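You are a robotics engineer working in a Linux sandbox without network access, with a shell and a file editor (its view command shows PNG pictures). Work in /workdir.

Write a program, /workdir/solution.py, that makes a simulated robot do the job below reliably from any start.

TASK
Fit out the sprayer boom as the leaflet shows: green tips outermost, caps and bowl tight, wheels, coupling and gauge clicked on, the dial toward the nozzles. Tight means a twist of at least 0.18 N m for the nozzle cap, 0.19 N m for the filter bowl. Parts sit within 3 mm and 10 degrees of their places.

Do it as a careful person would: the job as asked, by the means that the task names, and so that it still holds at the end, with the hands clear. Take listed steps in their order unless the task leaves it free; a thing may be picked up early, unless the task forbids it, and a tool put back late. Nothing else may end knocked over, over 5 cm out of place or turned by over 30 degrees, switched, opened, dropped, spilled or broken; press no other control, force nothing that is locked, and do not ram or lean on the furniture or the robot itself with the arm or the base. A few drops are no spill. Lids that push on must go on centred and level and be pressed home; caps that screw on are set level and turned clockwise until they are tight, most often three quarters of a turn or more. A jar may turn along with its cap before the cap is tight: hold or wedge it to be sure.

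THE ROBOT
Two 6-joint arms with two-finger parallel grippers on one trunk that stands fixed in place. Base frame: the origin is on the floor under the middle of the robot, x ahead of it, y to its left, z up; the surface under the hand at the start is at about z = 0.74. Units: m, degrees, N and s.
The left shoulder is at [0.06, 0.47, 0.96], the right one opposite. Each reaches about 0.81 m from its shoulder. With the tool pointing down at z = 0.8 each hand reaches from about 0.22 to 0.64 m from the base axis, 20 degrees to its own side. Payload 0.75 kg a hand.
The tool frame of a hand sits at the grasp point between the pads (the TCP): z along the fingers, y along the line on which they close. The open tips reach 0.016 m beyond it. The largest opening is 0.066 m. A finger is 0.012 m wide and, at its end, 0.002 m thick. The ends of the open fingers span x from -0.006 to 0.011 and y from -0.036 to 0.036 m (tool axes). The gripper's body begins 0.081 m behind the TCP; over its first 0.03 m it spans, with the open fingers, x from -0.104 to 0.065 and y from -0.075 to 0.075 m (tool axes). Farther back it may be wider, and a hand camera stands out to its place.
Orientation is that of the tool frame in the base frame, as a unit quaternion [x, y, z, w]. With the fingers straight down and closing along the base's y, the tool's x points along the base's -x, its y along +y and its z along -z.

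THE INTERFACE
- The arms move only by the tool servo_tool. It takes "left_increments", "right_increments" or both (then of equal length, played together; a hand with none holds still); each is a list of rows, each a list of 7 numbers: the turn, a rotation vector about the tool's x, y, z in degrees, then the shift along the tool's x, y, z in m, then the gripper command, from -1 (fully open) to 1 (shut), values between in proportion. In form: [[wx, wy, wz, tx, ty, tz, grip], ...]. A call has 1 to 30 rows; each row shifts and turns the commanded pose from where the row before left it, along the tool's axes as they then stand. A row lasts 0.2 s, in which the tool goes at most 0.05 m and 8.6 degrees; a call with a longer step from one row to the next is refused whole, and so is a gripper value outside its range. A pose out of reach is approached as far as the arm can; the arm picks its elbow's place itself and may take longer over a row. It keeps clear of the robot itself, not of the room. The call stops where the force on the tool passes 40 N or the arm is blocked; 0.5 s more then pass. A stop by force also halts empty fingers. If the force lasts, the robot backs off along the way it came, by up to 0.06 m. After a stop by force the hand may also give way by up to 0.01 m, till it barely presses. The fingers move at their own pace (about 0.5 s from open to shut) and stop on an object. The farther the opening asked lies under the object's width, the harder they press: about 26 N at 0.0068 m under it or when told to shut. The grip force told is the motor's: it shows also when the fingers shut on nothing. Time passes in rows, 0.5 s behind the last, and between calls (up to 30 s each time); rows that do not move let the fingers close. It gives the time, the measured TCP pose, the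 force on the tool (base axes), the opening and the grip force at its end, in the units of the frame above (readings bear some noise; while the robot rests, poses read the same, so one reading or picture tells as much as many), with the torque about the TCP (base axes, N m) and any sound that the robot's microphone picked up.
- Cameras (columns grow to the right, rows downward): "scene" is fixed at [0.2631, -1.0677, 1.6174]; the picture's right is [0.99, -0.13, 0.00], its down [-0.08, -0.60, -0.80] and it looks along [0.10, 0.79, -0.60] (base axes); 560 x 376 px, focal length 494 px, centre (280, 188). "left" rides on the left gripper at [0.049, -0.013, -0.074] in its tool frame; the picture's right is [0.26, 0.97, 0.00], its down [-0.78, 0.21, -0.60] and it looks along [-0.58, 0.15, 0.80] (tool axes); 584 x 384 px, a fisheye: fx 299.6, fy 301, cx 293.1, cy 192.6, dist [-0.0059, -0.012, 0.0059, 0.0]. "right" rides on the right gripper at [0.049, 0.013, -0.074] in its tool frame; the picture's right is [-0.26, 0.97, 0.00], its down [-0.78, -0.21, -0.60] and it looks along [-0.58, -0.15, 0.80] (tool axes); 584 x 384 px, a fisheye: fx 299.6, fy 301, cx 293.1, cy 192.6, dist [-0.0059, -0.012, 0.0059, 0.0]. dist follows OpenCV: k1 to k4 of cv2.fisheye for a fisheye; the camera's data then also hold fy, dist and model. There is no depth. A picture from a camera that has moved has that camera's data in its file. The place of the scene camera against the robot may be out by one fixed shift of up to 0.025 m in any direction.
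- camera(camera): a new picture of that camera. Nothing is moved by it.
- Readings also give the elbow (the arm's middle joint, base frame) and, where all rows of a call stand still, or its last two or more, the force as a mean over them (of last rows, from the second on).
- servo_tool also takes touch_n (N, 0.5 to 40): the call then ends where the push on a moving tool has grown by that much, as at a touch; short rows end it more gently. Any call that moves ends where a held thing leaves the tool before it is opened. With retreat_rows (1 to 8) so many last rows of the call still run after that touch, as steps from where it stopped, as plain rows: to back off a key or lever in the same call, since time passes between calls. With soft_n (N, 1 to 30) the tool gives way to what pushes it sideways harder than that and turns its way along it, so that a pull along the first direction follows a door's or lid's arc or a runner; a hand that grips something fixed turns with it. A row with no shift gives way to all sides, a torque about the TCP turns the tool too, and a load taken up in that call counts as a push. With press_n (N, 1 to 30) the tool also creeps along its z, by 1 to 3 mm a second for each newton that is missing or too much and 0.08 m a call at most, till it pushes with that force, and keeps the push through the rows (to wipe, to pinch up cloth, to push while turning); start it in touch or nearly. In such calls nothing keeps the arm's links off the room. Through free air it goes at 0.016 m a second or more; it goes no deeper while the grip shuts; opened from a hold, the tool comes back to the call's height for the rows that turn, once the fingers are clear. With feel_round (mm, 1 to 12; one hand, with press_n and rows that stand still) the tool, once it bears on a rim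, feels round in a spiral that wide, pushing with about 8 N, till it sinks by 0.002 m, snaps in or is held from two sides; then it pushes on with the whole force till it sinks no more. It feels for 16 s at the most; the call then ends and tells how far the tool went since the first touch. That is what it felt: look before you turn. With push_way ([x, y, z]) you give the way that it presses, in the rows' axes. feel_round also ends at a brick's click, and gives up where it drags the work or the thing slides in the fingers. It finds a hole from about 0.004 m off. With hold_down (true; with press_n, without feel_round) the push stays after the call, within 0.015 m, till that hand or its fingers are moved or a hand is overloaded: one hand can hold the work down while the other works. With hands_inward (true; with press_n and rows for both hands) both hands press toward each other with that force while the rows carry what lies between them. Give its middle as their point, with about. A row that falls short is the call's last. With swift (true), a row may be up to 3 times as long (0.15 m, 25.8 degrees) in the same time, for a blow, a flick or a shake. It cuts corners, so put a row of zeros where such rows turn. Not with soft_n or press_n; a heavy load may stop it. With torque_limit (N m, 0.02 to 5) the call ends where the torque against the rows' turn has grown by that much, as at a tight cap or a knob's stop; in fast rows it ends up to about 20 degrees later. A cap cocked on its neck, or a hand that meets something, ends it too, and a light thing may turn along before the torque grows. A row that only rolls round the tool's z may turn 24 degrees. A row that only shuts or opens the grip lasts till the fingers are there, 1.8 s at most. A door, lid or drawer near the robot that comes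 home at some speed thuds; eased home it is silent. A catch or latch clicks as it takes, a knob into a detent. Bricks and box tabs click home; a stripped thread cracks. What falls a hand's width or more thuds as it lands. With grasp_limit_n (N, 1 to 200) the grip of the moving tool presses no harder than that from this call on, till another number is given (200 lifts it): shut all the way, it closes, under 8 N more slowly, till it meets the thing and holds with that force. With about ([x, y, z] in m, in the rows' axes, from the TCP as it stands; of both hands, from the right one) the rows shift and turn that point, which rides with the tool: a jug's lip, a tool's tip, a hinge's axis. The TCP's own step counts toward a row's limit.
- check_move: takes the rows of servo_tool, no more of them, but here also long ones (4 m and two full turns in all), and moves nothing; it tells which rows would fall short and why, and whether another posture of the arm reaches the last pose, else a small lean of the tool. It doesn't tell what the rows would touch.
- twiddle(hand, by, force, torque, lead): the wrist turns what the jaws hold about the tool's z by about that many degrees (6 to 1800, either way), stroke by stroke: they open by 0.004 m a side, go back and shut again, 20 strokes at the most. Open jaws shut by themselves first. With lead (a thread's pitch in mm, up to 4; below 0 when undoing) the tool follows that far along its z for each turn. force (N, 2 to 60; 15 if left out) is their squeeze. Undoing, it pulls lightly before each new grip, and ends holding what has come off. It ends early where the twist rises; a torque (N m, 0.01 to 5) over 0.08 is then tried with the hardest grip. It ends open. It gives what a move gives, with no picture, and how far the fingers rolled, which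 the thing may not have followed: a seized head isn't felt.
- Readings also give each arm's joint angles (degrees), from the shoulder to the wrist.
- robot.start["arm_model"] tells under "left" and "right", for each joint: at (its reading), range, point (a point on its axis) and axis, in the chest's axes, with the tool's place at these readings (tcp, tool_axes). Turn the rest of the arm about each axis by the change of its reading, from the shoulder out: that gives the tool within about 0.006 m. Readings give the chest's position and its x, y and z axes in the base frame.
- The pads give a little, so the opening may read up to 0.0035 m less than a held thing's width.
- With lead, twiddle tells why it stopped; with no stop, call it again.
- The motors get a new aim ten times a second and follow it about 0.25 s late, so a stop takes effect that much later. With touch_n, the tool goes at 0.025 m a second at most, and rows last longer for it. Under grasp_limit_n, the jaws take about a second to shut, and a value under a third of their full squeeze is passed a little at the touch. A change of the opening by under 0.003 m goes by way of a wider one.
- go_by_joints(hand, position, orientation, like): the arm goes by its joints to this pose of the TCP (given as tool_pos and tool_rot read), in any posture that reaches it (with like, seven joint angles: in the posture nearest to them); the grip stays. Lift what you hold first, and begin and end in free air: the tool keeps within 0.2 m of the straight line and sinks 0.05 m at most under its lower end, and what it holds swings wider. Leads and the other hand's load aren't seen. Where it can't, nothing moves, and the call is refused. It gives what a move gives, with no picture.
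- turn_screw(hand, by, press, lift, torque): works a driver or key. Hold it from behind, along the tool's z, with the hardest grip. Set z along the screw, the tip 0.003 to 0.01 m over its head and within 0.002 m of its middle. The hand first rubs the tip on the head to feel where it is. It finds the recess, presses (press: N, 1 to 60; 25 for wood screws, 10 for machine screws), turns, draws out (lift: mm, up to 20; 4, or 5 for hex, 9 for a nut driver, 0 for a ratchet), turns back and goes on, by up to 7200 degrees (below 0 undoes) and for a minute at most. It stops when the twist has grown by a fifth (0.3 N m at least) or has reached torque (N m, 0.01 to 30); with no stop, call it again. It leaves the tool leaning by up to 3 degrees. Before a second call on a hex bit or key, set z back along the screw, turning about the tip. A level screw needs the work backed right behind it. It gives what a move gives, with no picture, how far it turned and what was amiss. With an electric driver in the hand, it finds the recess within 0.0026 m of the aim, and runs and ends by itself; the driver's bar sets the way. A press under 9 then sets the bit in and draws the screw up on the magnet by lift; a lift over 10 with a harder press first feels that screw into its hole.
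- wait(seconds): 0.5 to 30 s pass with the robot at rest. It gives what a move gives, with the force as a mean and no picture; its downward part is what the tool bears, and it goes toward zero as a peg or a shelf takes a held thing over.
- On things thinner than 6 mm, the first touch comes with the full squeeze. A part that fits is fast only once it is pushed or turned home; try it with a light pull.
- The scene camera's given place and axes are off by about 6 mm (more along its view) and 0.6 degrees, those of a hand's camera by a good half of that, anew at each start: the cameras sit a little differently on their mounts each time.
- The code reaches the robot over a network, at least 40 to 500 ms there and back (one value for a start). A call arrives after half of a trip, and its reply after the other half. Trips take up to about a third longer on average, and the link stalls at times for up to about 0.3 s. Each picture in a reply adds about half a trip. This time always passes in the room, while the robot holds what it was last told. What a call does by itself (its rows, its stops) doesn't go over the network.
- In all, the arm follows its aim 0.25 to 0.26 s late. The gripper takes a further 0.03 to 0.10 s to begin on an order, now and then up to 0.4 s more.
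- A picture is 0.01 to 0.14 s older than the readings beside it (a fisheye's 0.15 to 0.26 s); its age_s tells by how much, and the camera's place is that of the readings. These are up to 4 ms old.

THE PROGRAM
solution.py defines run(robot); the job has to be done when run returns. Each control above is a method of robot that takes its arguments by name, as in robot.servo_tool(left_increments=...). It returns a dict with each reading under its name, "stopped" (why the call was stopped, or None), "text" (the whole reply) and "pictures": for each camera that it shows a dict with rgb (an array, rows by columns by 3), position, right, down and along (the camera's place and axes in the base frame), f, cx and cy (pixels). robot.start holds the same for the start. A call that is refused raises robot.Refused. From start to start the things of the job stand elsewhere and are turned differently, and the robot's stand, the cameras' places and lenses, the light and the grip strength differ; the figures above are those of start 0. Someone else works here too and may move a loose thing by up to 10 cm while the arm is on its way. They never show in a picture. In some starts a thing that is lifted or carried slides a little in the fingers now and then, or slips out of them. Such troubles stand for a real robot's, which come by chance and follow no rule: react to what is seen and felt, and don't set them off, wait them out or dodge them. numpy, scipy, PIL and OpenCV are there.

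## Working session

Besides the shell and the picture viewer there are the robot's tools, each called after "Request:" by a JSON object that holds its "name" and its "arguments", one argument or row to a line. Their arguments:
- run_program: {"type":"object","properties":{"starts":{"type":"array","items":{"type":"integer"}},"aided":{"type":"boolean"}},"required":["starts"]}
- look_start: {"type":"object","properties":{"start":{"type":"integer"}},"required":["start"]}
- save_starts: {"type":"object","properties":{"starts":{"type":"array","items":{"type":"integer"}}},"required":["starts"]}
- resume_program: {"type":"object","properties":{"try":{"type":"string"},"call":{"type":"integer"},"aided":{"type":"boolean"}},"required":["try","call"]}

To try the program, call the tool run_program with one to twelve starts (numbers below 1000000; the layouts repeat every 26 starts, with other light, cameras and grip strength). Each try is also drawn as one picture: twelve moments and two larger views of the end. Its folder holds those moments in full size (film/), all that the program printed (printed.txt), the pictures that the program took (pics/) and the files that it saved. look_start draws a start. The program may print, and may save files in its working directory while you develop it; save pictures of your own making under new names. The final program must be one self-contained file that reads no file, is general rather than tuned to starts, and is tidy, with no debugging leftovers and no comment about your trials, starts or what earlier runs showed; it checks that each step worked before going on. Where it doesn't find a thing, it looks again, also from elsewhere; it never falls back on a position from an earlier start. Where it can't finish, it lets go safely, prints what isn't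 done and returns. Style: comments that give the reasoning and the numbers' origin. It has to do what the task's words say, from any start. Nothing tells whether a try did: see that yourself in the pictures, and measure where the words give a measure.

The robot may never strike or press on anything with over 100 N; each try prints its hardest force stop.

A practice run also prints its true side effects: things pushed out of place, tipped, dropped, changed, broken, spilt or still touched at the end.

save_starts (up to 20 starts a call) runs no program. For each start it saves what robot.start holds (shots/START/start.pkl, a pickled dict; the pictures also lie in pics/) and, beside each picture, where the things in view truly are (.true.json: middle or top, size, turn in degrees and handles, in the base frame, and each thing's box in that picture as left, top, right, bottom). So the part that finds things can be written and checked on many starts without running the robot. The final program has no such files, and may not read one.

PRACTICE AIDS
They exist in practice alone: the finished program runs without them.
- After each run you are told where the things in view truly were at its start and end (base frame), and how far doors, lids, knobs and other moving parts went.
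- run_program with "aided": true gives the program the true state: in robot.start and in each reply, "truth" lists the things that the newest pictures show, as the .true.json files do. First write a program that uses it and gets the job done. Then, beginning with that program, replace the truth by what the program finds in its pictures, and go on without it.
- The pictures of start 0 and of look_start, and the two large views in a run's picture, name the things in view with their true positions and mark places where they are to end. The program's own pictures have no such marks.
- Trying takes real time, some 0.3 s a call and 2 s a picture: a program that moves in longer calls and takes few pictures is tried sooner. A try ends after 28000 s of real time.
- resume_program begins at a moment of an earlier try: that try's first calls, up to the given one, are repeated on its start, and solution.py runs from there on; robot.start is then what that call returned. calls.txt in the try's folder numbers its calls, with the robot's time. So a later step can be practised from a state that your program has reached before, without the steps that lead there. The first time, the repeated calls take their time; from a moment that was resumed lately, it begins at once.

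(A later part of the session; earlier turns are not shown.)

View /workdir/v/a.png

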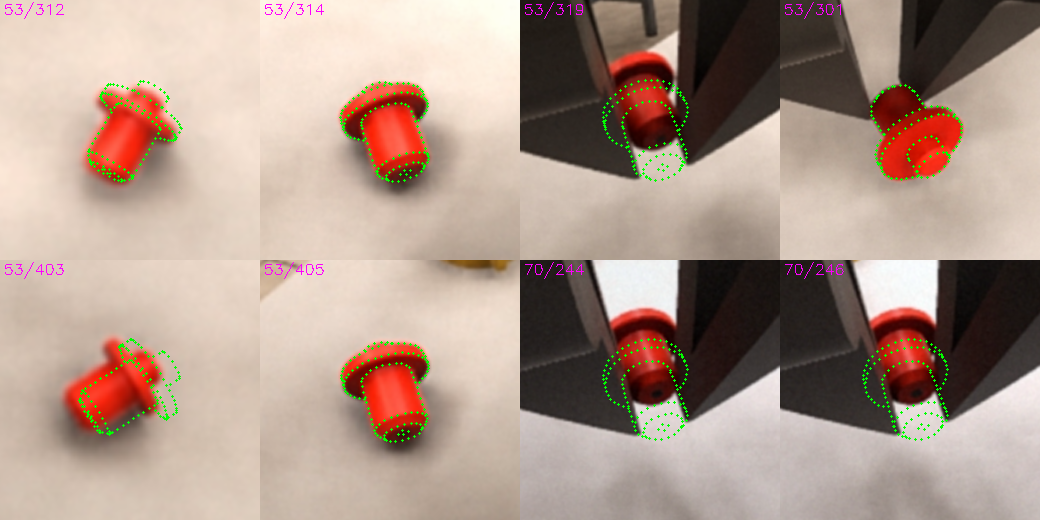

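```bash
cd /workdir && ls -la . src && wc -l src/* && cat build.sh
```

```text
.:
total 438308
drwxr-xr-x 11 agent agent      4096 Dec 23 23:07 .
drwxr-xr-x 22 root  root       4096 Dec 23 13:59 ..
drwxr-xr-x  2 agent agent      4096 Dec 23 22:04 __pycache__
-rw-r--r--  1 agent agent       606 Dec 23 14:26 a1.py
-rw-r--r--  1 agent agent       361 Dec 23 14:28 a2.py
-rw-r--r--  1 agent agent      3076 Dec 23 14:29 a3.py
-rw-r--r--  1 agent agent       550 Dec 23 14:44 a4.py
-rw-r--r--  1 agent agent      1425 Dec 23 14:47 a5.py
-rw-r--r--  1 agent agent       802 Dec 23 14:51 a6.py
-rw-r--r--  1 agent agent      2637 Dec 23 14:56 a7.py
-rw-r--r--  1 agent agent      1605 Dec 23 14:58 a8.py
-rw-r--r--  1 agent agent       726 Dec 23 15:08 b1.py
-rw-r--r--  1 agent agent      1499 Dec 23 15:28 b10.py
-rw-r--r--  1 agent agent       773 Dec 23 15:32 b11.py
-rw-r--r--  1 agent agent       856 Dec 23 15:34 b12.py
-rw-r--r--  1 agent agent      2354 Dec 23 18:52 b13.py
-rw-r--r--  1 agent agent       686 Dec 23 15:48 b14.py
-rw-r--r--  1 agent agent       349 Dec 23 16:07 b15.py
-rw-r--r--  1 agent agent       863 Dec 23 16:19 b16.py
-rw-r--r--  1 agent agent      1179 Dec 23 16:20 b17.py
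-rw-r--r--  1 agent agent      1631 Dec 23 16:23 b18.py
-rw-r--r--  1 agent agent      1246 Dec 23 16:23 b19.py
-rw-r--r--  1 agent agent       832 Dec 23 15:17 b2.py
-rw-r--r--  1 agent agent      1032 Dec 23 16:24 b20.py
-rw-r--r--  1 agent agent       762 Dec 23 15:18 b3.py
-rw-r--r--  1 agent agent      2171 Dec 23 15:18 b4.py
-rw-r--r--  1 agent agent       667 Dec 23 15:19 b5.py
-rw-r--r--  1 agent agent       774 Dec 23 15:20 b6.py
-rw-r--r--  1 agent agent       867 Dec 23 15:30 b7.py
-rw-r--r--  1 agent agent       637 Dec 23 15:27 b8.py
-rw-r--r--  1 agent agent      1557 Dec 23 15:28 b9.py
drwxr-xr-x  6 agent agent      4096 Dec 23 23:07 bak
-rw-r--r--  1 agent agent 356027199 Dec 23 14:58 boomfit.pkl
-rwxr-xr-x  1 agent agent       264 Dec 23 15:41 build.sh
-rw-r--r--  1 agent agent       733 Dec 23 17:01 c1.py
-rw-r--r--  1 agent agent      1029 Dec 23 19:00 c10.py
-rw-r--r--  1 agent agent      1201 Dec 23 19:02 c11.py
-rw-r--r--  1 agent agent       651 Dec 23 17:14 c2.py
-rw-r--r--  1 agent agent       864 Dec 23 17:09 c3.py
-rw-r--r--  1 agent agent       782 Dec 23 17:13 c4.py
-rw-r--r--  1 agent agent      1447 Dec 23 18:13 c5.py
-rw-r--r--  1 agent agent       699 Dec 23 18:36 c6.py
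-rw-r--r--  1 agent agent      1698 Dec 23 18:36 c7.py
-rw-r--r--  1 agent agent      1332 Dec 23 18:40 c8.py
-rw-r--r--  1 agent agent       743 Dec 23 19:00 c9.py
-rw-r--r--  1 agent agent      1094 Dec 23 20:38 d1.py
-rw-r--r--  1 agent agent       855 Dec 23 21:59 d10.py
-rw-r--r--  1 agent agent       477 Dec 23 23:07 d11.py
-rw-r--r--  1 agent agent      1758 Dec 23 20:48 d2.py
-rw-r--r--  1 agent agent      2590 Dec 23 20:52 d3.py
-rw-r--r--  1 agent agent       636 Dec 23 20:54 d4.py
-rw-r--r--  1 agent agent       437 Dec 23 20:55 d5.py
-rw-r--r--  1 agent agent      1142 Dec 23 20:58 d6.py
-rw-r--r--  1 agent agent      1024 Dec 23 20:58 d7.py
-rw-r--r--  1 agent agent       917 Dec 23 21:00 d8.py
-rw-r--r--  1 agent agent       911 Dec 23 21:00 d9.py
-rw-r--r--  1 agent agent      6070 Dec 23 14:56 dims.py
-rw-r--r--  1 agent agent     10378 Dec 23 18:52 ed1.py
-rw-r--r--  1 agent agent     21125 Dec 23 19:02 ed2.py
-rw-r--r--  1 agent agent     16019 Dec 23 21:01 ed3.py
-rw-r--r--  1 agent agent      4740 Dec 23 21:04 ed4.py
-rw-r--r--  1 agent agent       589 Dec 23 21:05 ed5.py
-rw-r--r--  1 agent agent       857 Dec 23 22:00 ed6.py
-rw-r--r--  1 agent agent       315 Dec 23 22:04 ed7.py
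-rw-r--r--  1 agent agent       516 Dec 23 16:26 edit.py
drwxr-xr-x  2 agent agent      4096 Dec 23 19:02 exp
-rw-r--r--  1 agent agent    359917 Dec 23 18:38 held_6.pkl
-rw-r--r--  1 agent agent    575843 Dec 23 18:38 held_9.pkl
-rw-r--r--  1 agent agent      1265 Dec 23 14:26 kin.py
-rw-r--r--  1 agent agent      5490 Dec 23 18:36 lib.py
-rw-r--r--  1 agent agent      1340 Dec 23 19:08 lint.py
-rw-r--r--  1 agent agent       812 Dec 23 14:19 mont.py
-rw-r--r--  1 agent agent         0 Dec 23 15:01 note.txt
-rwxr-xr-x  1 agent agent       190 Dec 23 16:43 nt.sh
-rw-r--r--  1 agent agent       548 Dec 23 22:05 o1.txt
-rw-r--r--  1 agent agent       581 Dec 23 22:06 o2.txt
-rw-r--r--  1 agent agent      2473 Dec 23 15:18 pdims.py
drwxr-xr-x  2 agent agent      4096 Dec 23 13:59 pics
-rw-r--r--  1 agent agent  44432762 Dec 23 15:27 r1.pkl
-rw-r--r--  1 agent agent  46904211 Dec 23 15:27 r2.pkl
-rwxr-xr-x  1 agent agent       302 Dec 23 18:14 rng.sh
drwxr-xr-x 69 agent agent      4096 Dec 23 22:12 runs
drwxr-xr-x 28 agent agent      4096 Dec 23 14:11 shots
-rw-r--r--  1 agent agent    118302 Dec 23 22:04 solution.py
drwxr-xr-x  2 agent agent      4096 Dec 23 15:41 src
drwxr-xr-x  3 agent agent      4096 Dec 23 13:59 start0
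-rwxr-xr-x  1 agent agent       291 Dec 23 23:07 story.sh
-rw-r--r--  1 agent agent       313 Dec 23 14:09 up.py
drwxr-xr-x  2 agent agent      4096 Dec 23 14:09 v

src:
total 140
drwxr-xr-x  2 agent agent  4096 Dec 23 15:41 .
drwxr-xr-x 11 agent agent  4096 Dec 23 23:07 ..
-rw-r--r--  1 agent agent  8762 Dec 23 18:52 10_geometry.py
-rw-r--r--  1 agent agent  4075 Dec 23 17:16 20_models.py
-rw-r--r--  1 agent agent  4659 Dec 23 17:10 25_parts.py
-rw-r--r--  1 agent agent  8132 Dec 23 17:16 30_vision.py
-rw-r--r--  1 agent agent 12511 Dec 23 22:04 40_arm.py
-rw-r--r--  1 agent agent  5206 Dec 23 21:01 50_boom.py
-rw-r--r--  1 agent agent 15400 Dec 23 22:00 60_bench.py
-rw-r--r--  1 agent agent 18855 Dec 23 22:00 70_plan.py
-rw-r--r--  1 agent agent 10439 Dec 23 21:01 75_crew.py
-rw-r--r--  1 agent agent 28540 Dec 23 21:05 80_job.py
   226 src/10_geometry.py
    78 src/20_models.py
    84 src/25_parts.py
   162 src/30_vision.py
   250 src/40_arm.py
    91 src/50_boom.py
   273 src/60_bench.py
   340 src/70_plan.py
   182 src/75_crew.py
   548 src/80_job.py
  2234 total
#!/bin/bash
# build.sh exp/eN.py -> dev build; build.sh final -> clean build
cd /workdir
if [ "$1" = final ]; then cat src/*.py | grep -v '#D$' > solution.py; else cat src/*.py exp/rec.py $1 > solution.py; fi
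python3 -m py_compile solution.py && wc -l solution.py
```

```bash
cd /workdir && cat src/70_plan*.py
```

```text
# ---------------------------------------------------------------- keeping clear

def skin(corners, spacing):
    """Points all over the convex hull of some corners, given in mm."""
    corners, points = np.array(list(corners), float), []
    for a, b, c in corners[ConvexHull(corners).simplices]:
        shares = grid(*[np.linspace(0, 1, int(2 * norm(side) / spacing) + 2) for side in (b - a, c - a)])
        points.append(a + shares[shares.sum(1) < 1.001] @ [b - a, c - a])
    points = np.concatenate([corners, *points])
    return points[np.union1d(np.unique((points / spacing).round(), axis=0, return_index=True)[1], range(len(corners)))] * MM


# The hand as seen from the side: a finger with its knuckle; the rail, the camera, the bracket and the wrist.
FINGER_CORNERS = FINGER_WEDGE + [(x, y, z) for y in (5, 30) for x, z in ((-27, -68), (25, -68), (-20, -95), (15, -95))]
FINGER_SKIN, FINE_FINGER_SKIN = skin(FINGER_CORNERS, 5), skin(FINGER_CORNERS, 2)
BODY_SKIN = np.concatenate([skin(itertools.product(*sides), 14) for sides in (
    ((-25, 18), (-77, 77), (-92, -125)), ((18, 66), (-25, 25), (-84, -112)),
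    ((-113, -25), (-26, 26), (-118, -168)), ((-40, 35), (-35, 35), (-105, -250)))])


def hand_skin(opening, finger=FINGER_SKIN):
    finger = finger + EY * opening / 2
    return np.concatenate([finger, finger * [1, -1, 1], BODY_SKIN])


class Relief:
    """The heights of all that is on the bench. A hand that is above them can also go straight up."""

    CELL, CORNER, SIZE = 1.5 * MM, np.array([0.1, -0.9]), np.array([600, 1200])
    MARGINS = 0, 1, 2, 3, 4, 6, 8       # in cells
    patches = {}

    def __init__(self, solids):
        heights = np.full(self.SIZE, TABLE_Z, np.float32)
        heights[:self._cells(np.array([0.18, 0]))[0]] = 0.85      # the stand that bears the arms
        for shape, pose in solids:
            key = shape, pose.tobytes()
            if key not in self.patches:
                self.patches[key] = self._patch(shape, pose)
            cells, tops = self.patches[key]
            heights[cells] = np.maximum(heights[cells], tops)
        # Heights are known better than places, so a margin counts only a third upward.
        self.maps = np.stack([cv2.dilate(heights, cv2.getStructuringElement(cv2.MORPH_ELLIPSE, (2 * n + 1,) * 2))
                              + np.float32(n * self.CELL / 3) for n in self.MARGINS], -1)

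    def _cells(self, points):
        return np.clip(np.round((points[..., :2] - self.CORNER) / self.CELL).astype(int), 0, self.SIZE - 1)

    def _patch(self, shape, pose):
        outline = self._cells(apply(pose, shape.points))
        cells = grid(*(np.arange(low, high + 1) for low, high in zip(outline.min(0), outline.max(0))))
        eye = apply(pose, shape.centre) + 30 * UP
        rays = unit(np.c_[self.CORNER + cells * self.CELL, np.full(len(cells), TABLE_Z)] - eye)
        batches = np.array_split(rays @ pose[:3, :3], len(rays) // 4000 + 1)    # all at once would take too much memory
        depths = np.concatenate([shape.cast(apply(inv(pose), eye), batch)[0] for batch in batches])
        return tuple(cells.T), eye[2] + depths * rays[:, 2]

    def clearance(self, points):
        """The widest margin that these points all keep; below 0 if they touch something."""
        kept = (points[:, 2:] > self.maps[tuple(self._cells(points).T)]).all(0).sum()
        return (-1, *self.MARGINS)[kept] * self.CELL

    def rise(self, points, margin=12 * MM):
        """How far the points have to go up to keep a margin."""
        return (self.maps[(*self._cells(points).T, self.MARGINS.index(round(margin / self.CELL)))] - points[:, 2]).max()


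class FineRelief(Relief):
    """The same for tight spots: finer, over the 0.3 m round a point."""

    CELL, SIZE = 0.5 * MM, np.array([600, 600])
    MARGINS = 0, 2, 3, 4, 5, 6, 7, 8, 10, 12, 16

    def __init__(self, solids, middle):
        self.CORNER, self.patches = middle[:2] - self.SIZE * self.CELL / 2, {}
        super().__init__(solids)


# ---------------------------------------------------------------- planning a part's way

SPARE = 8 * MM      # of opening, on the way in and out

Grasp = collections.namedtuple("Grasp", "pose width opening")       # pose: the hand's, in the part's frame
Move = collections.namedtuple("Move", "cost arm grasp end")         # end: the part's pose, or None for anywhere
NO_MOVE = Move(np.inf, None, None, None)


def cheapest(moves):
    return min(moves, key=lambda move: move.cost)


def between_fingers(points, margin):
    """Which points, given in the hand's frame, the closing fingers would sweep over or come near."""
    x, _, z = points.T
    return (z < margin) & (x > 0.35 * z - 5 * MM - margin) & (x < 5 * MM - 0.2 * z + margin)


@functools.lru_cache(None)
def surface(kind):
    """Points of a part's outlines from all sides."""
    return np.unique(np.concatenate([kind.shape.edges(yaw_matrix(a * DEG)[:, 0])[0] for a in range(0, 180, 20)]), axis=0)


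@functools.lru_cache(None)
def pinch_pose(kind, pitch):
    """A hand that pinches a part across its axis, pitched about the line between the pads.

    It moves up the axis as far as it must to clear a flange; None if that takes it off the part.
    """
    wider = kind.shape.points[kind.round & (abs(kind.shape.points[:, 1]) > kind.grips[0][1] / 2 + 1.5 * MM)]
    depth = 4.5 * MM if abs(pitch) < 50 * DEG else 3.2 * MM     # a lying part leaves less room under the pinch
    for height in np.arange(kind.pinch, kind.height + 0.5 * MM, 0.5 * MM):
        pose = frame(facing(0, pitch), UP * height) @ shift(UP * depth)
        if not between_fingers(apply(inv(pose), wider), 2.2 * MM).any():
            return pose
    return None


def pose_cost(arm, relief, hand, points, overtravel=0.0):
    """What speaks against working at a pose: strain there and on the way up, a tight squeeze, a strong lean."""
    cost = arm.strain(raised(hand, -overtravel))
    if cost < np.inf:
        cost = max(cost, arm.strain(raised(hand, 40 * MM)))
    if cost == np.inf:
        return cost
    clearance = relief.clearance(apply(hand, points))
    if clearance <= 0:
        return np.inf if clearance < 0 else 20.0
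    # Lamps mirror in what the camera sees from straight above, and wash its colours out.
    glare = max(0.0, 1 - angle_between(hand[:3, :3] @ arm.mount[:3, 3], UP) / (27 * DEG))
    return cost + (4 * MM / clearance) ** 2 + (angle_between(hand[:3, 2], -UP) / (38 * DEG)) ** 3 + 0.7 * glare


class Choices:
    """The cost of each grasp, by grip and pitch, on a part at a pose."""

    PITCHES = np.r_[np.arange(-48, 49, 6), np.arange(55, 160, 7), -np.arange(55, 160, 7), 180] * DEG

    def __init__(self, arm, relief, kind, pose, grips=None, overtravel=0.0, letdowns=()):
        self.arm, self.kind, self.pose, self.grips = arm, kind, pose, grips or kind.grips
        self.costs = np.full((len(self.grips), len(self.PITCHES)), np.inf)
        possible = [pinch_pose(kind, pitch) is not None for pitch in self.PITCHES]
        for i, (spin, width) in enumerate(self.grips):
            points = hand_skin(width + SPARE)
            downward = np.cos(self.PITCHES) * pose[2, 2] - np.sin(self.PITCHES) * (pose[2, :3] @ yaw_matrix(spin)[:, 0])
            if abs(pose[2, :3] @ yaw_matrix(spin)[:, 1]) < 0.25:    # both fingers at about one height
                for j in np.flatnonzero((downward > np.cos(80 * DEG)) & possible):
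                    hand = pose @ self.grasp(i, j).pose
                    self.costs[i, j] = pose_cost(arm, relief, hand, points, overtravel) + distaste(hand, letdowns)

    def grasp(self, i, j):
        spin, width = self.grips[i]
        return Grasp(frame(yaw_matrix(spin)) @ pinch_pose(self.kind, self.PITCHES[j]), width, width + SPARE)

    def move_to(self, places, any_spin):
        """The best way to take the part to other choices' pose with one grasp.

        If it may end turned anyhow about its axis, the two ends need only share their pitch.
        """
        costs = self.costs + (places.costs.min(0) if any_spin else places.costs)
        i, j = np.unravel_index(costs.argmin(), costs.shape)
        hand = places.pose @ places.grasp(places.costs[:, j].argmin() if any_spin else i, j).pose
        return Move(costs[i, j], self.arm, self.grasp(i, j), hand @ inv(self.grasp(i, j).pose))


def distaste(hand, letdowns):
    """A cost for being like grasps that have failed, so that the next try differs."""
    return sum(4 * max(0.0, 1 - norm(rotvec(hand @ inv(other))) / (50 * DEG))
               for other in letdowns if norm((hand - other)[:3, 3]) < 15 * MM)


def free_spots(bench, relief, cost, count):
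    """The cheapest places apart from each other, with 35 mm of bare bench all round."""
    places = apply(bench.boom.pose, grid(np.arange(-0.165, 0.15, 0.015), np.arange(-0.54, 0.55, 0.015), [0]))
    around = grid(*[np.array([-22, 0, 22]) * MM] * 2, [6 * MM])
    chosen = []
    for place in sorted(places, key=cost):
        if len(chosen) < count and all(norm(place - c) > 0.07 for c in chosen) and relief.rise(place + around) < 0:
            chosen.append(place)
    return chosen


class Planner:
    """Plans a part's next move: to its seat if one grasp will do, else to a free spot on the way there.

    Setting a part down lets the other hand take over, and lets a fallen part be stood up in stages.
    """

    RELAY = 1.5     # the cost of setting a part down
    STAGES = 4

    def __init__(self, arms, bench, thing, seat):
        self.arms, self.bench, self.thing, self.kind = arms, bench, thing, thing.kind
        self.relief, self.any_spin = Relief(bench.fixtures() + bench.loose(thing)), seat.any_spin
        grips = [(spin * DEG, self.kind.grips[0][1]) for spin in range(0, 360, 12)] if self.any_spin else None
        sunk = bench.ground(thing.centre) - apply(thing.pose, self.kind.shape.points)[:, 2].min()
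        self.start = raised(thing.pose, sunk if 0 < sunk < 5 * MM else 0)
        self.picks = [Choices(arm, self.relief, self.kind, self.start, letdowns=bench.letdowns) for arm in arms]
        self.places = [Choices(arm, self.relief, self.kind, seat.pose(bench.boom.pose), grips, seat.overtravel) for arm in arms]
        if seat.joint == SCREWED:       # the hand needs room to turn: 24 degrees either way, better 60
            for places in self.places:
                turned = np.array([np.roll(places.costs, steps, 0) for steps in range(-5, 6)])
                places.costs = (turned[3:8].max(0) + np.minimum(turned, 12).mean(0)) / 2
        self.direct = cheapest(a.move_to(b, self.any_spin) for a, b in zip(self.picks, self.places))

    def choices(self, pose):
        return [Choices(arm, self.relief, self.kind, pose) for arm in self.arms]

    def in_place(self):
        """The best move for a part that is on its seat already, and so keeps its spin."""
        for picks, places in zip(self.picks, self.places):
            for i, (spin, _) in enumerate(picks.grips if self.any_spin else ()):
                step = round((spin + rotvec(inv(places.pose) @ self.start)[2]) / (12 * DEG)) % len(places.grips)
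                picks.costs[i] += places.costs[step]
        return cheapest(a.move_to(b, self.any_spin) for a, b in zip(self.picks, self.places))

    def stations(self, rests):
        """Both hands' choices on the part, resting in these ways between the arms or near where it is."""
        def reaches(place):
            return np.array([norm(place - arm.shoulder) for arm in self.arms])

        spots = free_spots(self.bench, self.relief, lambda place: reaches(place).max() + max(0, 0.32 - place[0]), 3)
        spots += free_spots(self.bench, self.relief, lambda place: norm(place - self.thing.centre) + abs(reaches(place) - 0.5).min(), 2)
        return [self.choices(upright(*spot[:2], yaw) @ rest)
                for spot in spots for rest in rests for yaw in self.kind.yaws(rest, 45 * DEG)]

    def relay(self, stations):
        """The first move of the best way by some of these stations, with the cost of the whole way."""
        leaving = np.array([[choices.costs for choices in station] for station in stations])     # station, arm, grip, pitch
        arriving = leaving.min(2, keepdims=True) if self.kind.round else leaving
        onward = np.array([places.costs.min(0, keepdims=True) if self.any_spin else places.costs for places in self.places])
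        for _ in range(self.STAGES):
            remaining = self.RELAY + (leaving + onward).min((1, 2, 3), keepdims=True)
            onward = np.minimum(onward, (arriving + remaining).min(0))
        return cheapest(move._replace(cost=rest + move.cost) for rest, station in zip(remaining.flat, stations)
                        for a, b in zip(self.picks, station) for move in [a.move_to(b, self.kind.round)])

    def pinch(self, arm, relief, finger, way):
        """A move that pinches the part anyhow: high or low on it, shallow, off centre, askew or end to end.

        way: the hand's lean about x and y and its heading; the pinch's height on the part, offset and depth.
        """
        turn, (height, aside, depth) = rot([*way[:2], 0]) @ facing(way[2]), way[3:]
        hand = frame(turn, apply(self.start, UP * height)) @ shift((aside, 0, depth))
        points = apply(inv(hand) @ self.start, surface(self.kind))
        surely, maybe = (points[between_fingers(points, margin), 1] for margin in (-2 * MM, 1.5 * MM))
        if len(surely) == 0 or np.ptp(maybe) > FULL_OPENING - 6 * MM:
            return NO_MOVE
        hand, opening = hand @ shift(EY * (maybe.min() + maybe.max()) / 2), np.ptp(maybe) + 5 * MM
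        cost = (pose_cost(arm, relief, hand, hand_skin(opening, finger)) + distaste(hand, self.bench.letdowns)
                + self.skew(turn) ** 2 + (np.ptp(maybe) - np.ptp(surely)) / MM + (aside / (3 * MM)) ** 2 + 2 * MM / depth)
        return Move(cost, arm, Grasp(inv(self.start) @ hand, None, opening), None)

    def skew(self, turn):
        """The pads square the part up, which may tip a standing one but only swings a lying one round. 1 is tolerable."""
        return abs(wrap(angle_between(turn[:, 1], self.start[:3, 2]), 90 * DEG)) / ((7 if self.thing.standing else 22) * DEG)

    def rescue(self):
        """The safest move that just gets the part out: the best few pinches of a grid, refined in a finer relief."""
        steps = np.array([7 * DEG, 7 * DEG, 10 * DEG, 0.2 * self.kind.height, 2.5 * MM, 2.5 * MM])
        turns = [(way, rot([*way[:2], 0]) @ facing(way[2]))
                 for way in grid(range(-9, 10), range(-9, 10), range(36)) * steps[:3] if norm(way[:2]) < 65 * DEG]
        spots = grid((1.5, 2.5, 3.5, 4.5), (-1, 0, 1), (0.6, 1.6)) * steps[3:]
        ways = [(arm, np.r_[way, spot]) for way, turn in turns if self.skew(turn) < 2
                for arm in self.arms if arm.strain(frame(turn, self.thing.centre)) < np.inf for spot in spots]
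        fine = FineRelief(self.bench.fixtures() + self.bench.loose(self.thing), self.thing.centre), FINE_FINGER_SKIN
        for model, count in ((self.relief, FINGER_SKIN), 1500), (fine, 12):
            ways = sorted(ways, key=lambda entry: self.pinch(entry[0], *model, entry[1]).cost)[:count]
        moves, chance = [NO_MOVE], np.random.default_rng(0)
        for arm, way in ways:
            moves.append(self.pinch(arm, *fine, way))
            for _ in range(250):
                other = way + steps * chance.normal(0, 0.3, 6)
                other[3:] = np.clip(other[3:], spots.min(0), spots.max(0))
                move = self.pinch(arm, *fine, other)
                if move.cost < moves[-1].cost:
                    way, moves[-1] = other, move
        return cheapest(moves)

    def best(self):
        """The next move; it is self.direct if it ends at the seat."""
        move, stations = self.direct, []
        lying = [rest for rest in self.kind.rests[1:] if rest[2, 2] > -0.9 and not self.thing.standing]
        for good_enough, rests in ((self.RELAY + 1, self.kind.rests[:1]), (6, lying)):
            if move.cost > good_enough and rests:
                stations += self.stations(rests)
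                move = cheapest([move, self.relay(stations)])
        afterward = 5 if self.thing.standing else 10    # about what is still to do after a rescue
        if move.cost > afterward + 2:
            rescue = self.rescue()
            move = cheapest([move, rescue._replace(cost=rescue.cost + afterward)])
        return move


# ---------------------------------------------------------------- the leaflet's steps

LOOSE, SCREWED, CLICKED = "loose", "screwed", "clicked"


class Seat:
    """A part's place on the boom, in mm, with the heights of its foot as it meets its mate,
    when the hand has slid it on as far as it goes without force, and when it is home."""

    SLACK = 2.5 * MM

    def __init__(self, kind, x, y, joint, mouth, slid, home):
        self.kind, self.joint, self.any_spin = kind, joint, kind is not GAUGE
        self.place, self.depth, self.proud = np.array([x, y, home]) * MM, (mouth - home) * MM, (slid - home) * MM
        # The most turn that it can take: the threads run half a turn and three turns, and may take a turn to catch.
        self.thread = {CAP: 700, BOWL: 1900}.get(kind, 0) * DEG
        self.overtravel = 15 * MM if joint == CLICKED else 0.0      # the soft arm presses by being aimed lower
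        self.name = f"{kind.name} at {y} mm along the boom"

    def pose(self, boom):
        return boom @ shift(self.place)

    def has(self, boom, pose, height):
        """Whether a part at this pose is on the seat's axis, rightly turned, and no more than a height from home.

        The task allows 3 mm and 10 degrees; a little is kept back for the error of the pictures.
        """
        off = inv(self.pose(boom)) @ pose
        turn = angle_between(off[:3, 2], UP) if self.any_spin else norm(rotvec(off))
        return norm(off[:2, 3]) < self.SLACK and off[2, 3] < height + self.SLACK and turn < 8 * DEG

    @property
    def under(self):
        """The seat of the part that this one covers, if any."""
        return [seat for seat in SEATS[:SEATS.index(self)] if (seat.place[:2] == self.place[:2]).all()][-1:]


# The fingers meet the nozzle's rim before a strainer is home; it drops the rest of the way.
SEATS = ([Seat(STRAINER, NOZZLE_X, y, LOOSE, 74, 56, 48) for y in NOZZLE_YS]
         + [Seat(GREEN_TIP if abs(y) > 100 else RED_TIP, NOZZLE_X, y, LOOSE, 77, 72, 72) for y in NOZZLE_YS]
         + [Seat(CAP, NOZZLE_X, y, SCREWED, 79.5, 66, 64) for y in NOZZLE_YS]
         + [Seat(SCREEN, FEED_X, FILTER_Y, LOOSE, 60.4, 48, 48), Seat(BOWL, FEED_X, FILTER_Y, SCREWED, 100, 54, 48)]
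         + [Seat(WHEEL, VALVE_X, y, CLICKED, 69.7, 59.5, 57) for y in VALVE_YS]
         + [Seat(GAUGE, FEED_X, SOCKET_Y, CLICKED, 67.2, 51.5, 50), Seat(COUPLING, FEED_X, PLUG_Y, CLICKED, 71.9, 60, 52)])
```

```bash
cd /workdir && cat src/75_crew*.py
```

```text
# ---------------------------------------------------------------- moving about and looking round

class Crew:
    """Both arms at the bench. One works at a time, while the other waits at its side."""

    CRUISE = TABLE_Z + 90 * MM      # above the tallest loose thing, wherever it may have been put
    LOOKOUT = TABLE_Z + 215 * MM

    def __init__(self, robot):
        self.arms = [Arm(robot, "left"), Arm(robot, "right")]
        self.boom = Boom(self.arms)
        self.bench = Bench(self.boom)
        self.away = list(self.arms)     # the arms that are not parked
        self.outlooks = []

    def relief(self, but=None):
        return Relief(self.bench.fixtures() + self.bench.loose(but))

    def travel(self, arm, goal, load=np.zeros((0, 3)), rest=2):
        """Straight up, across by the joints and straight down. load: points of what the hand holds."""
        for other in [other for other in self.away if other is not arm]:
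            self.park(other)
        self.away = [arm]
        self._fly(arm, goal, load, rest)

    def park(self, arm):
        self._fly(arm, frame(facing(0), (0.28, 1.2 * arm.shoulder[1], 1.0)), np.zeros((0, 3)), 0)
        self.away = [other for other in self.away if other is not arm]

    def _fly(self, arm, goal, load, rest):
        far = norm(level((goal - arm.goal)[:3, 3])) > 0.05
        if far:
            arm.touch_up = np.eye(4)
        start = arm.goal
        first, last = arm.angles_for(start), arm.angles_for(goal)
        count = int(max(norm((goal - start)[:3, 3]) / 0.03, abs(last - first).max() / (6 * DEG))) + 1
        shares = (1 - np.cos(np.linspace(0, np.pi, count + 1))) / 2
        path = [arm.touch_up @ arm.hand_for(first + share * (last - first), arm.error) for share in shares]
        if self.boom.pose is not None:
            relief, points = self.relief(), np.r_[hand_skin(arm.opening), hand_skin(arm.width), load]
            needs = [hand[2, 3] + max(relief.rise(here) + 14 * MM, far * self.CRUISE - here[:, 2].min())
                     for hand in path for here in [apply(hand, points)]]
            if any(need > hand[2, 3] for need, hand in zip(needs, path)):
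                path = [raised(hand, max(0, max(needs) - hand[2, 3])) for hand in path]
                path = straight(start, path[0], 20 * MM) + path + straight(path[-1], goal, 20 * MM)
        arm.follow(path, rest)

    def outlook(self, arm, place, heading, lean=0.0):
        """A hand pose at this place, leaning outward as far as its reach asks; None if it is too far."""
        outward = unit(np.cross(place - arm.shoulder, UP))
        for extra in np.arange(0, 30, 4) * DEG:
            hand = frame(rot(outward * extra) @ facing(heading, lean), place)
            if arm.strain(hand) < 0.6:
                return hand
        return None

    def calibrate(self):
        """Each arm looks at the boom in varied postures, which shows the errors of its readings."""
        views = []
        for arm in self.arms:
            side, mine, used, found = np.sign(arm.shoulder[1]), [], 0, 0
            # x, y toward the arm's own side, height over the bench, heading toward that side, lean
            for x, y, z, heading, lean in ((0.27, 0.1, 0.26, 0, 0), (0.36, 0.0, 0.2, -50, 20), (0.42, 0.2, 0.19, -70, 0),
                                           (0.5, 0.15, 0.18, -120, 0), (0.46, 0.1, 0.26, 0, 0), (0.42, 0.05, 0.17, -20, 20),
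                                           (0.33, 0.1, 0.19, 20, 0), (0.4, 0.12, 0.15, -45, 10), (0.3, 0.25, 0.26, -20, 0),
                                           (0.3, -0.05, 0.24, -20, 10), (0.45, 0.3, 0.24, -90, 0)):
                hand = self.outlook(arm, np.array([x, side * y, TABLE_Z + z]), side * heading * DEG, lean * DEG)
                if hand is not None and found < 8:
                    with contextlib.suppress(Trouble):      # the view from where it stops is as good
                        self.travel(arm, hand)
                    mine.append(arm.look())
                    if used or len(mine) >= 3 and arm.find_mount(mine[-3:]):
                        found += sum(self.boom.sight(arm, view) for view in mine[used:])
                        used = len(mine)
            if found < 4:
                raise Trouble(f"the {arm.side} camera does not find the boom")
            views += [(arm, view) for view in mine]
            note('cal', arm.side, found, len(mine), arm.error[:9] / DEG, arm.error[9:] / MM, arm.mount[:3, 3] / MM)  #D
        views = [(view, arm.fingers(view)) for arm, view in views for view in [arm.placed(view)]]
        for view, fingers in views:
            if self.bench.leaflet_edges < 60 and view.shows(view.project(apply(self.boom.pose, 0.22 * EX))):
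                self.bench.find_leaflet(view, fingers)
        return [self.bench.glance(view, fingers) for view, fingers in views]

    def chances(self, view, depth):
        """For each spot of the bench, the chance that a view reveals a thing there."""
        pixels, way = view.project(self.spots), self.spots - view.eye
        seen = view.shows(pixels, 15) & (sample(cv2.erode(np.minimum(depth, 9), np.ones((9, 9))), pixels) > norm(way))
        return (seen * np.interp(norm(way), (0.35, Bench.SIGHT), (0.6, 0))
                * np.interp(np.arccos(-unit(way)[:, 2]) / DEG, (12, 25, 50, 65), (0.2, 1, 1, 0.4)))    # glare, or hidden

    def plan_outlooks(self, sample_view):
        for arm in self.arms:
            for x, y, heading in grid((0.27, 0.37, 0.47, 0.56), np.arange(-0.6, 0.61, 0.12), np.arange(-135, 136, 45) * DEG):
                hand = self.outlook(arm, np.array([x, y, self.LOOKOUT]), heading)
                if hand is not None:
                    view = sample_view.moved(hand @ arm.mount)
                    depth = view.render([arm.fingers(view), *self.bench.fixtures()], 8)[0]
                    self.outlooks.append((arm, hand, self.chances(view, depth)))

    def search(self, unseen, done, lost=(), looks_left=14):
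        """Looks from wherever most of the likely spots come into sight, until done() holds."""
        fresh = np.ones(len(self.outlooks))
        for _ in range(looks_left):
            if done():
                break
            effort = [0.6 + norm((hand - arm.goal)[:3, 3]) + 0.4 * (arm not in self.away) for arm, hand, _ in self.outlooks]
            wanted = unseen + sum(8 * (norm(level(self.spots - thing.centre)) < 20 * MM)
                                  for thing in self.bench.things if not thing.sure)
            best = np.argmax(fresh * [chances @ wanted for _, _, chances in self.outlooks] / effort)
            (arm, hand, chances), fresh[best] = self.outlooks[best], 0
            with contextlib.suppress(Trouble):
                self.open_up(arm)
                self.travel(arm, hand)
            self.bench.notice(self.glance(arm), lost)
            unseen *= 1 - chances
            note('  search', arm.side, hand[:2, 3], unseen.mean().round(2), [sum(t.sure and t.kind is k for t in self.bench.things) for k in Bench.KINDS])  #D
        return done()

    def view(self, arm, others=()):
        """A new view, its colours set by the bench and, near the boom, its place by the boom."""
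        view = arm.look()
        self.bench.balance(view, arm.fingers(view))
        if self.boom.near(arm.hand[:3, 3], 90 * MM):
            view = self.boom.touch_up(arm, view, [*others, *self.bench.fixtures()[1:], *self.bench.loose()])
        return view

    def glance(self, arm, others=()):
        view = self.view(arm, others)
        return self.bench.glance(view, arm.fingers(view))

    def over(self, hand):
        """The pose straight over a hand's, at which its fingers are free to open and shut."""
        points = apply(hand, np.concatenate([hand_skin(share * FULL_OPENING) for share in (0, 0.5, 1)]))
        return raised(hand, self.relief().rise(points) + 15 * MM)

    def open_up(self, arm):
        """Has an empty hand open wide with its next move; first lifts it to where that sweeps nothing over."""
        if arm.opening < FULL_OPENING:
            over = self.over(arm.goal)
            if over[2, 3] > arm.goal[2, 3] + 5 * MM:
                arm.go(over, 7 * MM)
            arm.opening = FULL_OPENING

    def stand_back(self, arm, point, near):
        """Takes the camera to where it sees a point aslant, and from another side than at a pose close by."""
        self.open_up(arm)
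        solids, options = self.bench.fixtures() + self.bench.loose(), []
        for heading in np.arange(0, 360, 20) * DEG:
            place = level(point - 0.09 * yaw_matrix(heading)[:, 0]) + UP * max(self.CRUISE + 12 * MM, point[2] + 45 * MM)
            hand = self.outlook(arm, place, heading)
            if hand is not None:
                view = arm.view.moved(hand @ arm.mount)
                pixels = view.project(point + 8 * MM * np.r_[np.eye(3), -np.eye(3)])
                depths = view.expect(pixels, [arm.fingers(view, FULL_OPENING), *solids])[0]
                hidden = 1 - np.mean(view.shows(pixels, 20) & (depths > norm(point - view.eye) - 30 * MM))
                alike = max(0.0, 1 - angle_between(view.eye - point, apply(near, arm.mount[:3, 3]) - point) / (30 * DEG))
                way = abs(arm.angles_for(hand) - arm.angles_for(near)).max()
                options.append((arm.strain(hand) + 5 * hidden + 3 * alike + way, hand))
        relief = Relief(solids)
        for _, hand in sorted(options, key=lambda option: option[0]):
            rise = relief.rise(apply(hand, hand_skin(FULL_OPENING))) + 15 * MM
            if rise < 40 * MM:
                return self.travel(arm, raised(hand, max(0, rise)))
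        raise Trouble(f"the {arm.side} camera gets no view")

    def stock(self, kind):
        return [thing for thing in self.bench.things if thing.kind is kind and thing.sure]

    def survey(self):
        """Finds the boom, the parts and what else stands about."""
        glances = self.calibrate()
        self.spots = apply(self.boom.pose, grid(np.arange(-0.21, 0.27, 0.015), np.arange(-0.57, 0.58, 0.015), [22 * MM]))
        self.plan_outlooks(glances[0].view)
        unseen = np.ones(len(self.spots))
        for glance in glances:
            self.bench.notice(glance)
            unseen *= 1 - self.chances(glance.view, glance.depth)
        kinds = [seat.kind for seat in SEATS]
        self.search(unseen, lambda: all(len(self.stock(kind)) >= kinds.count(kind) for kind in kinds))
```

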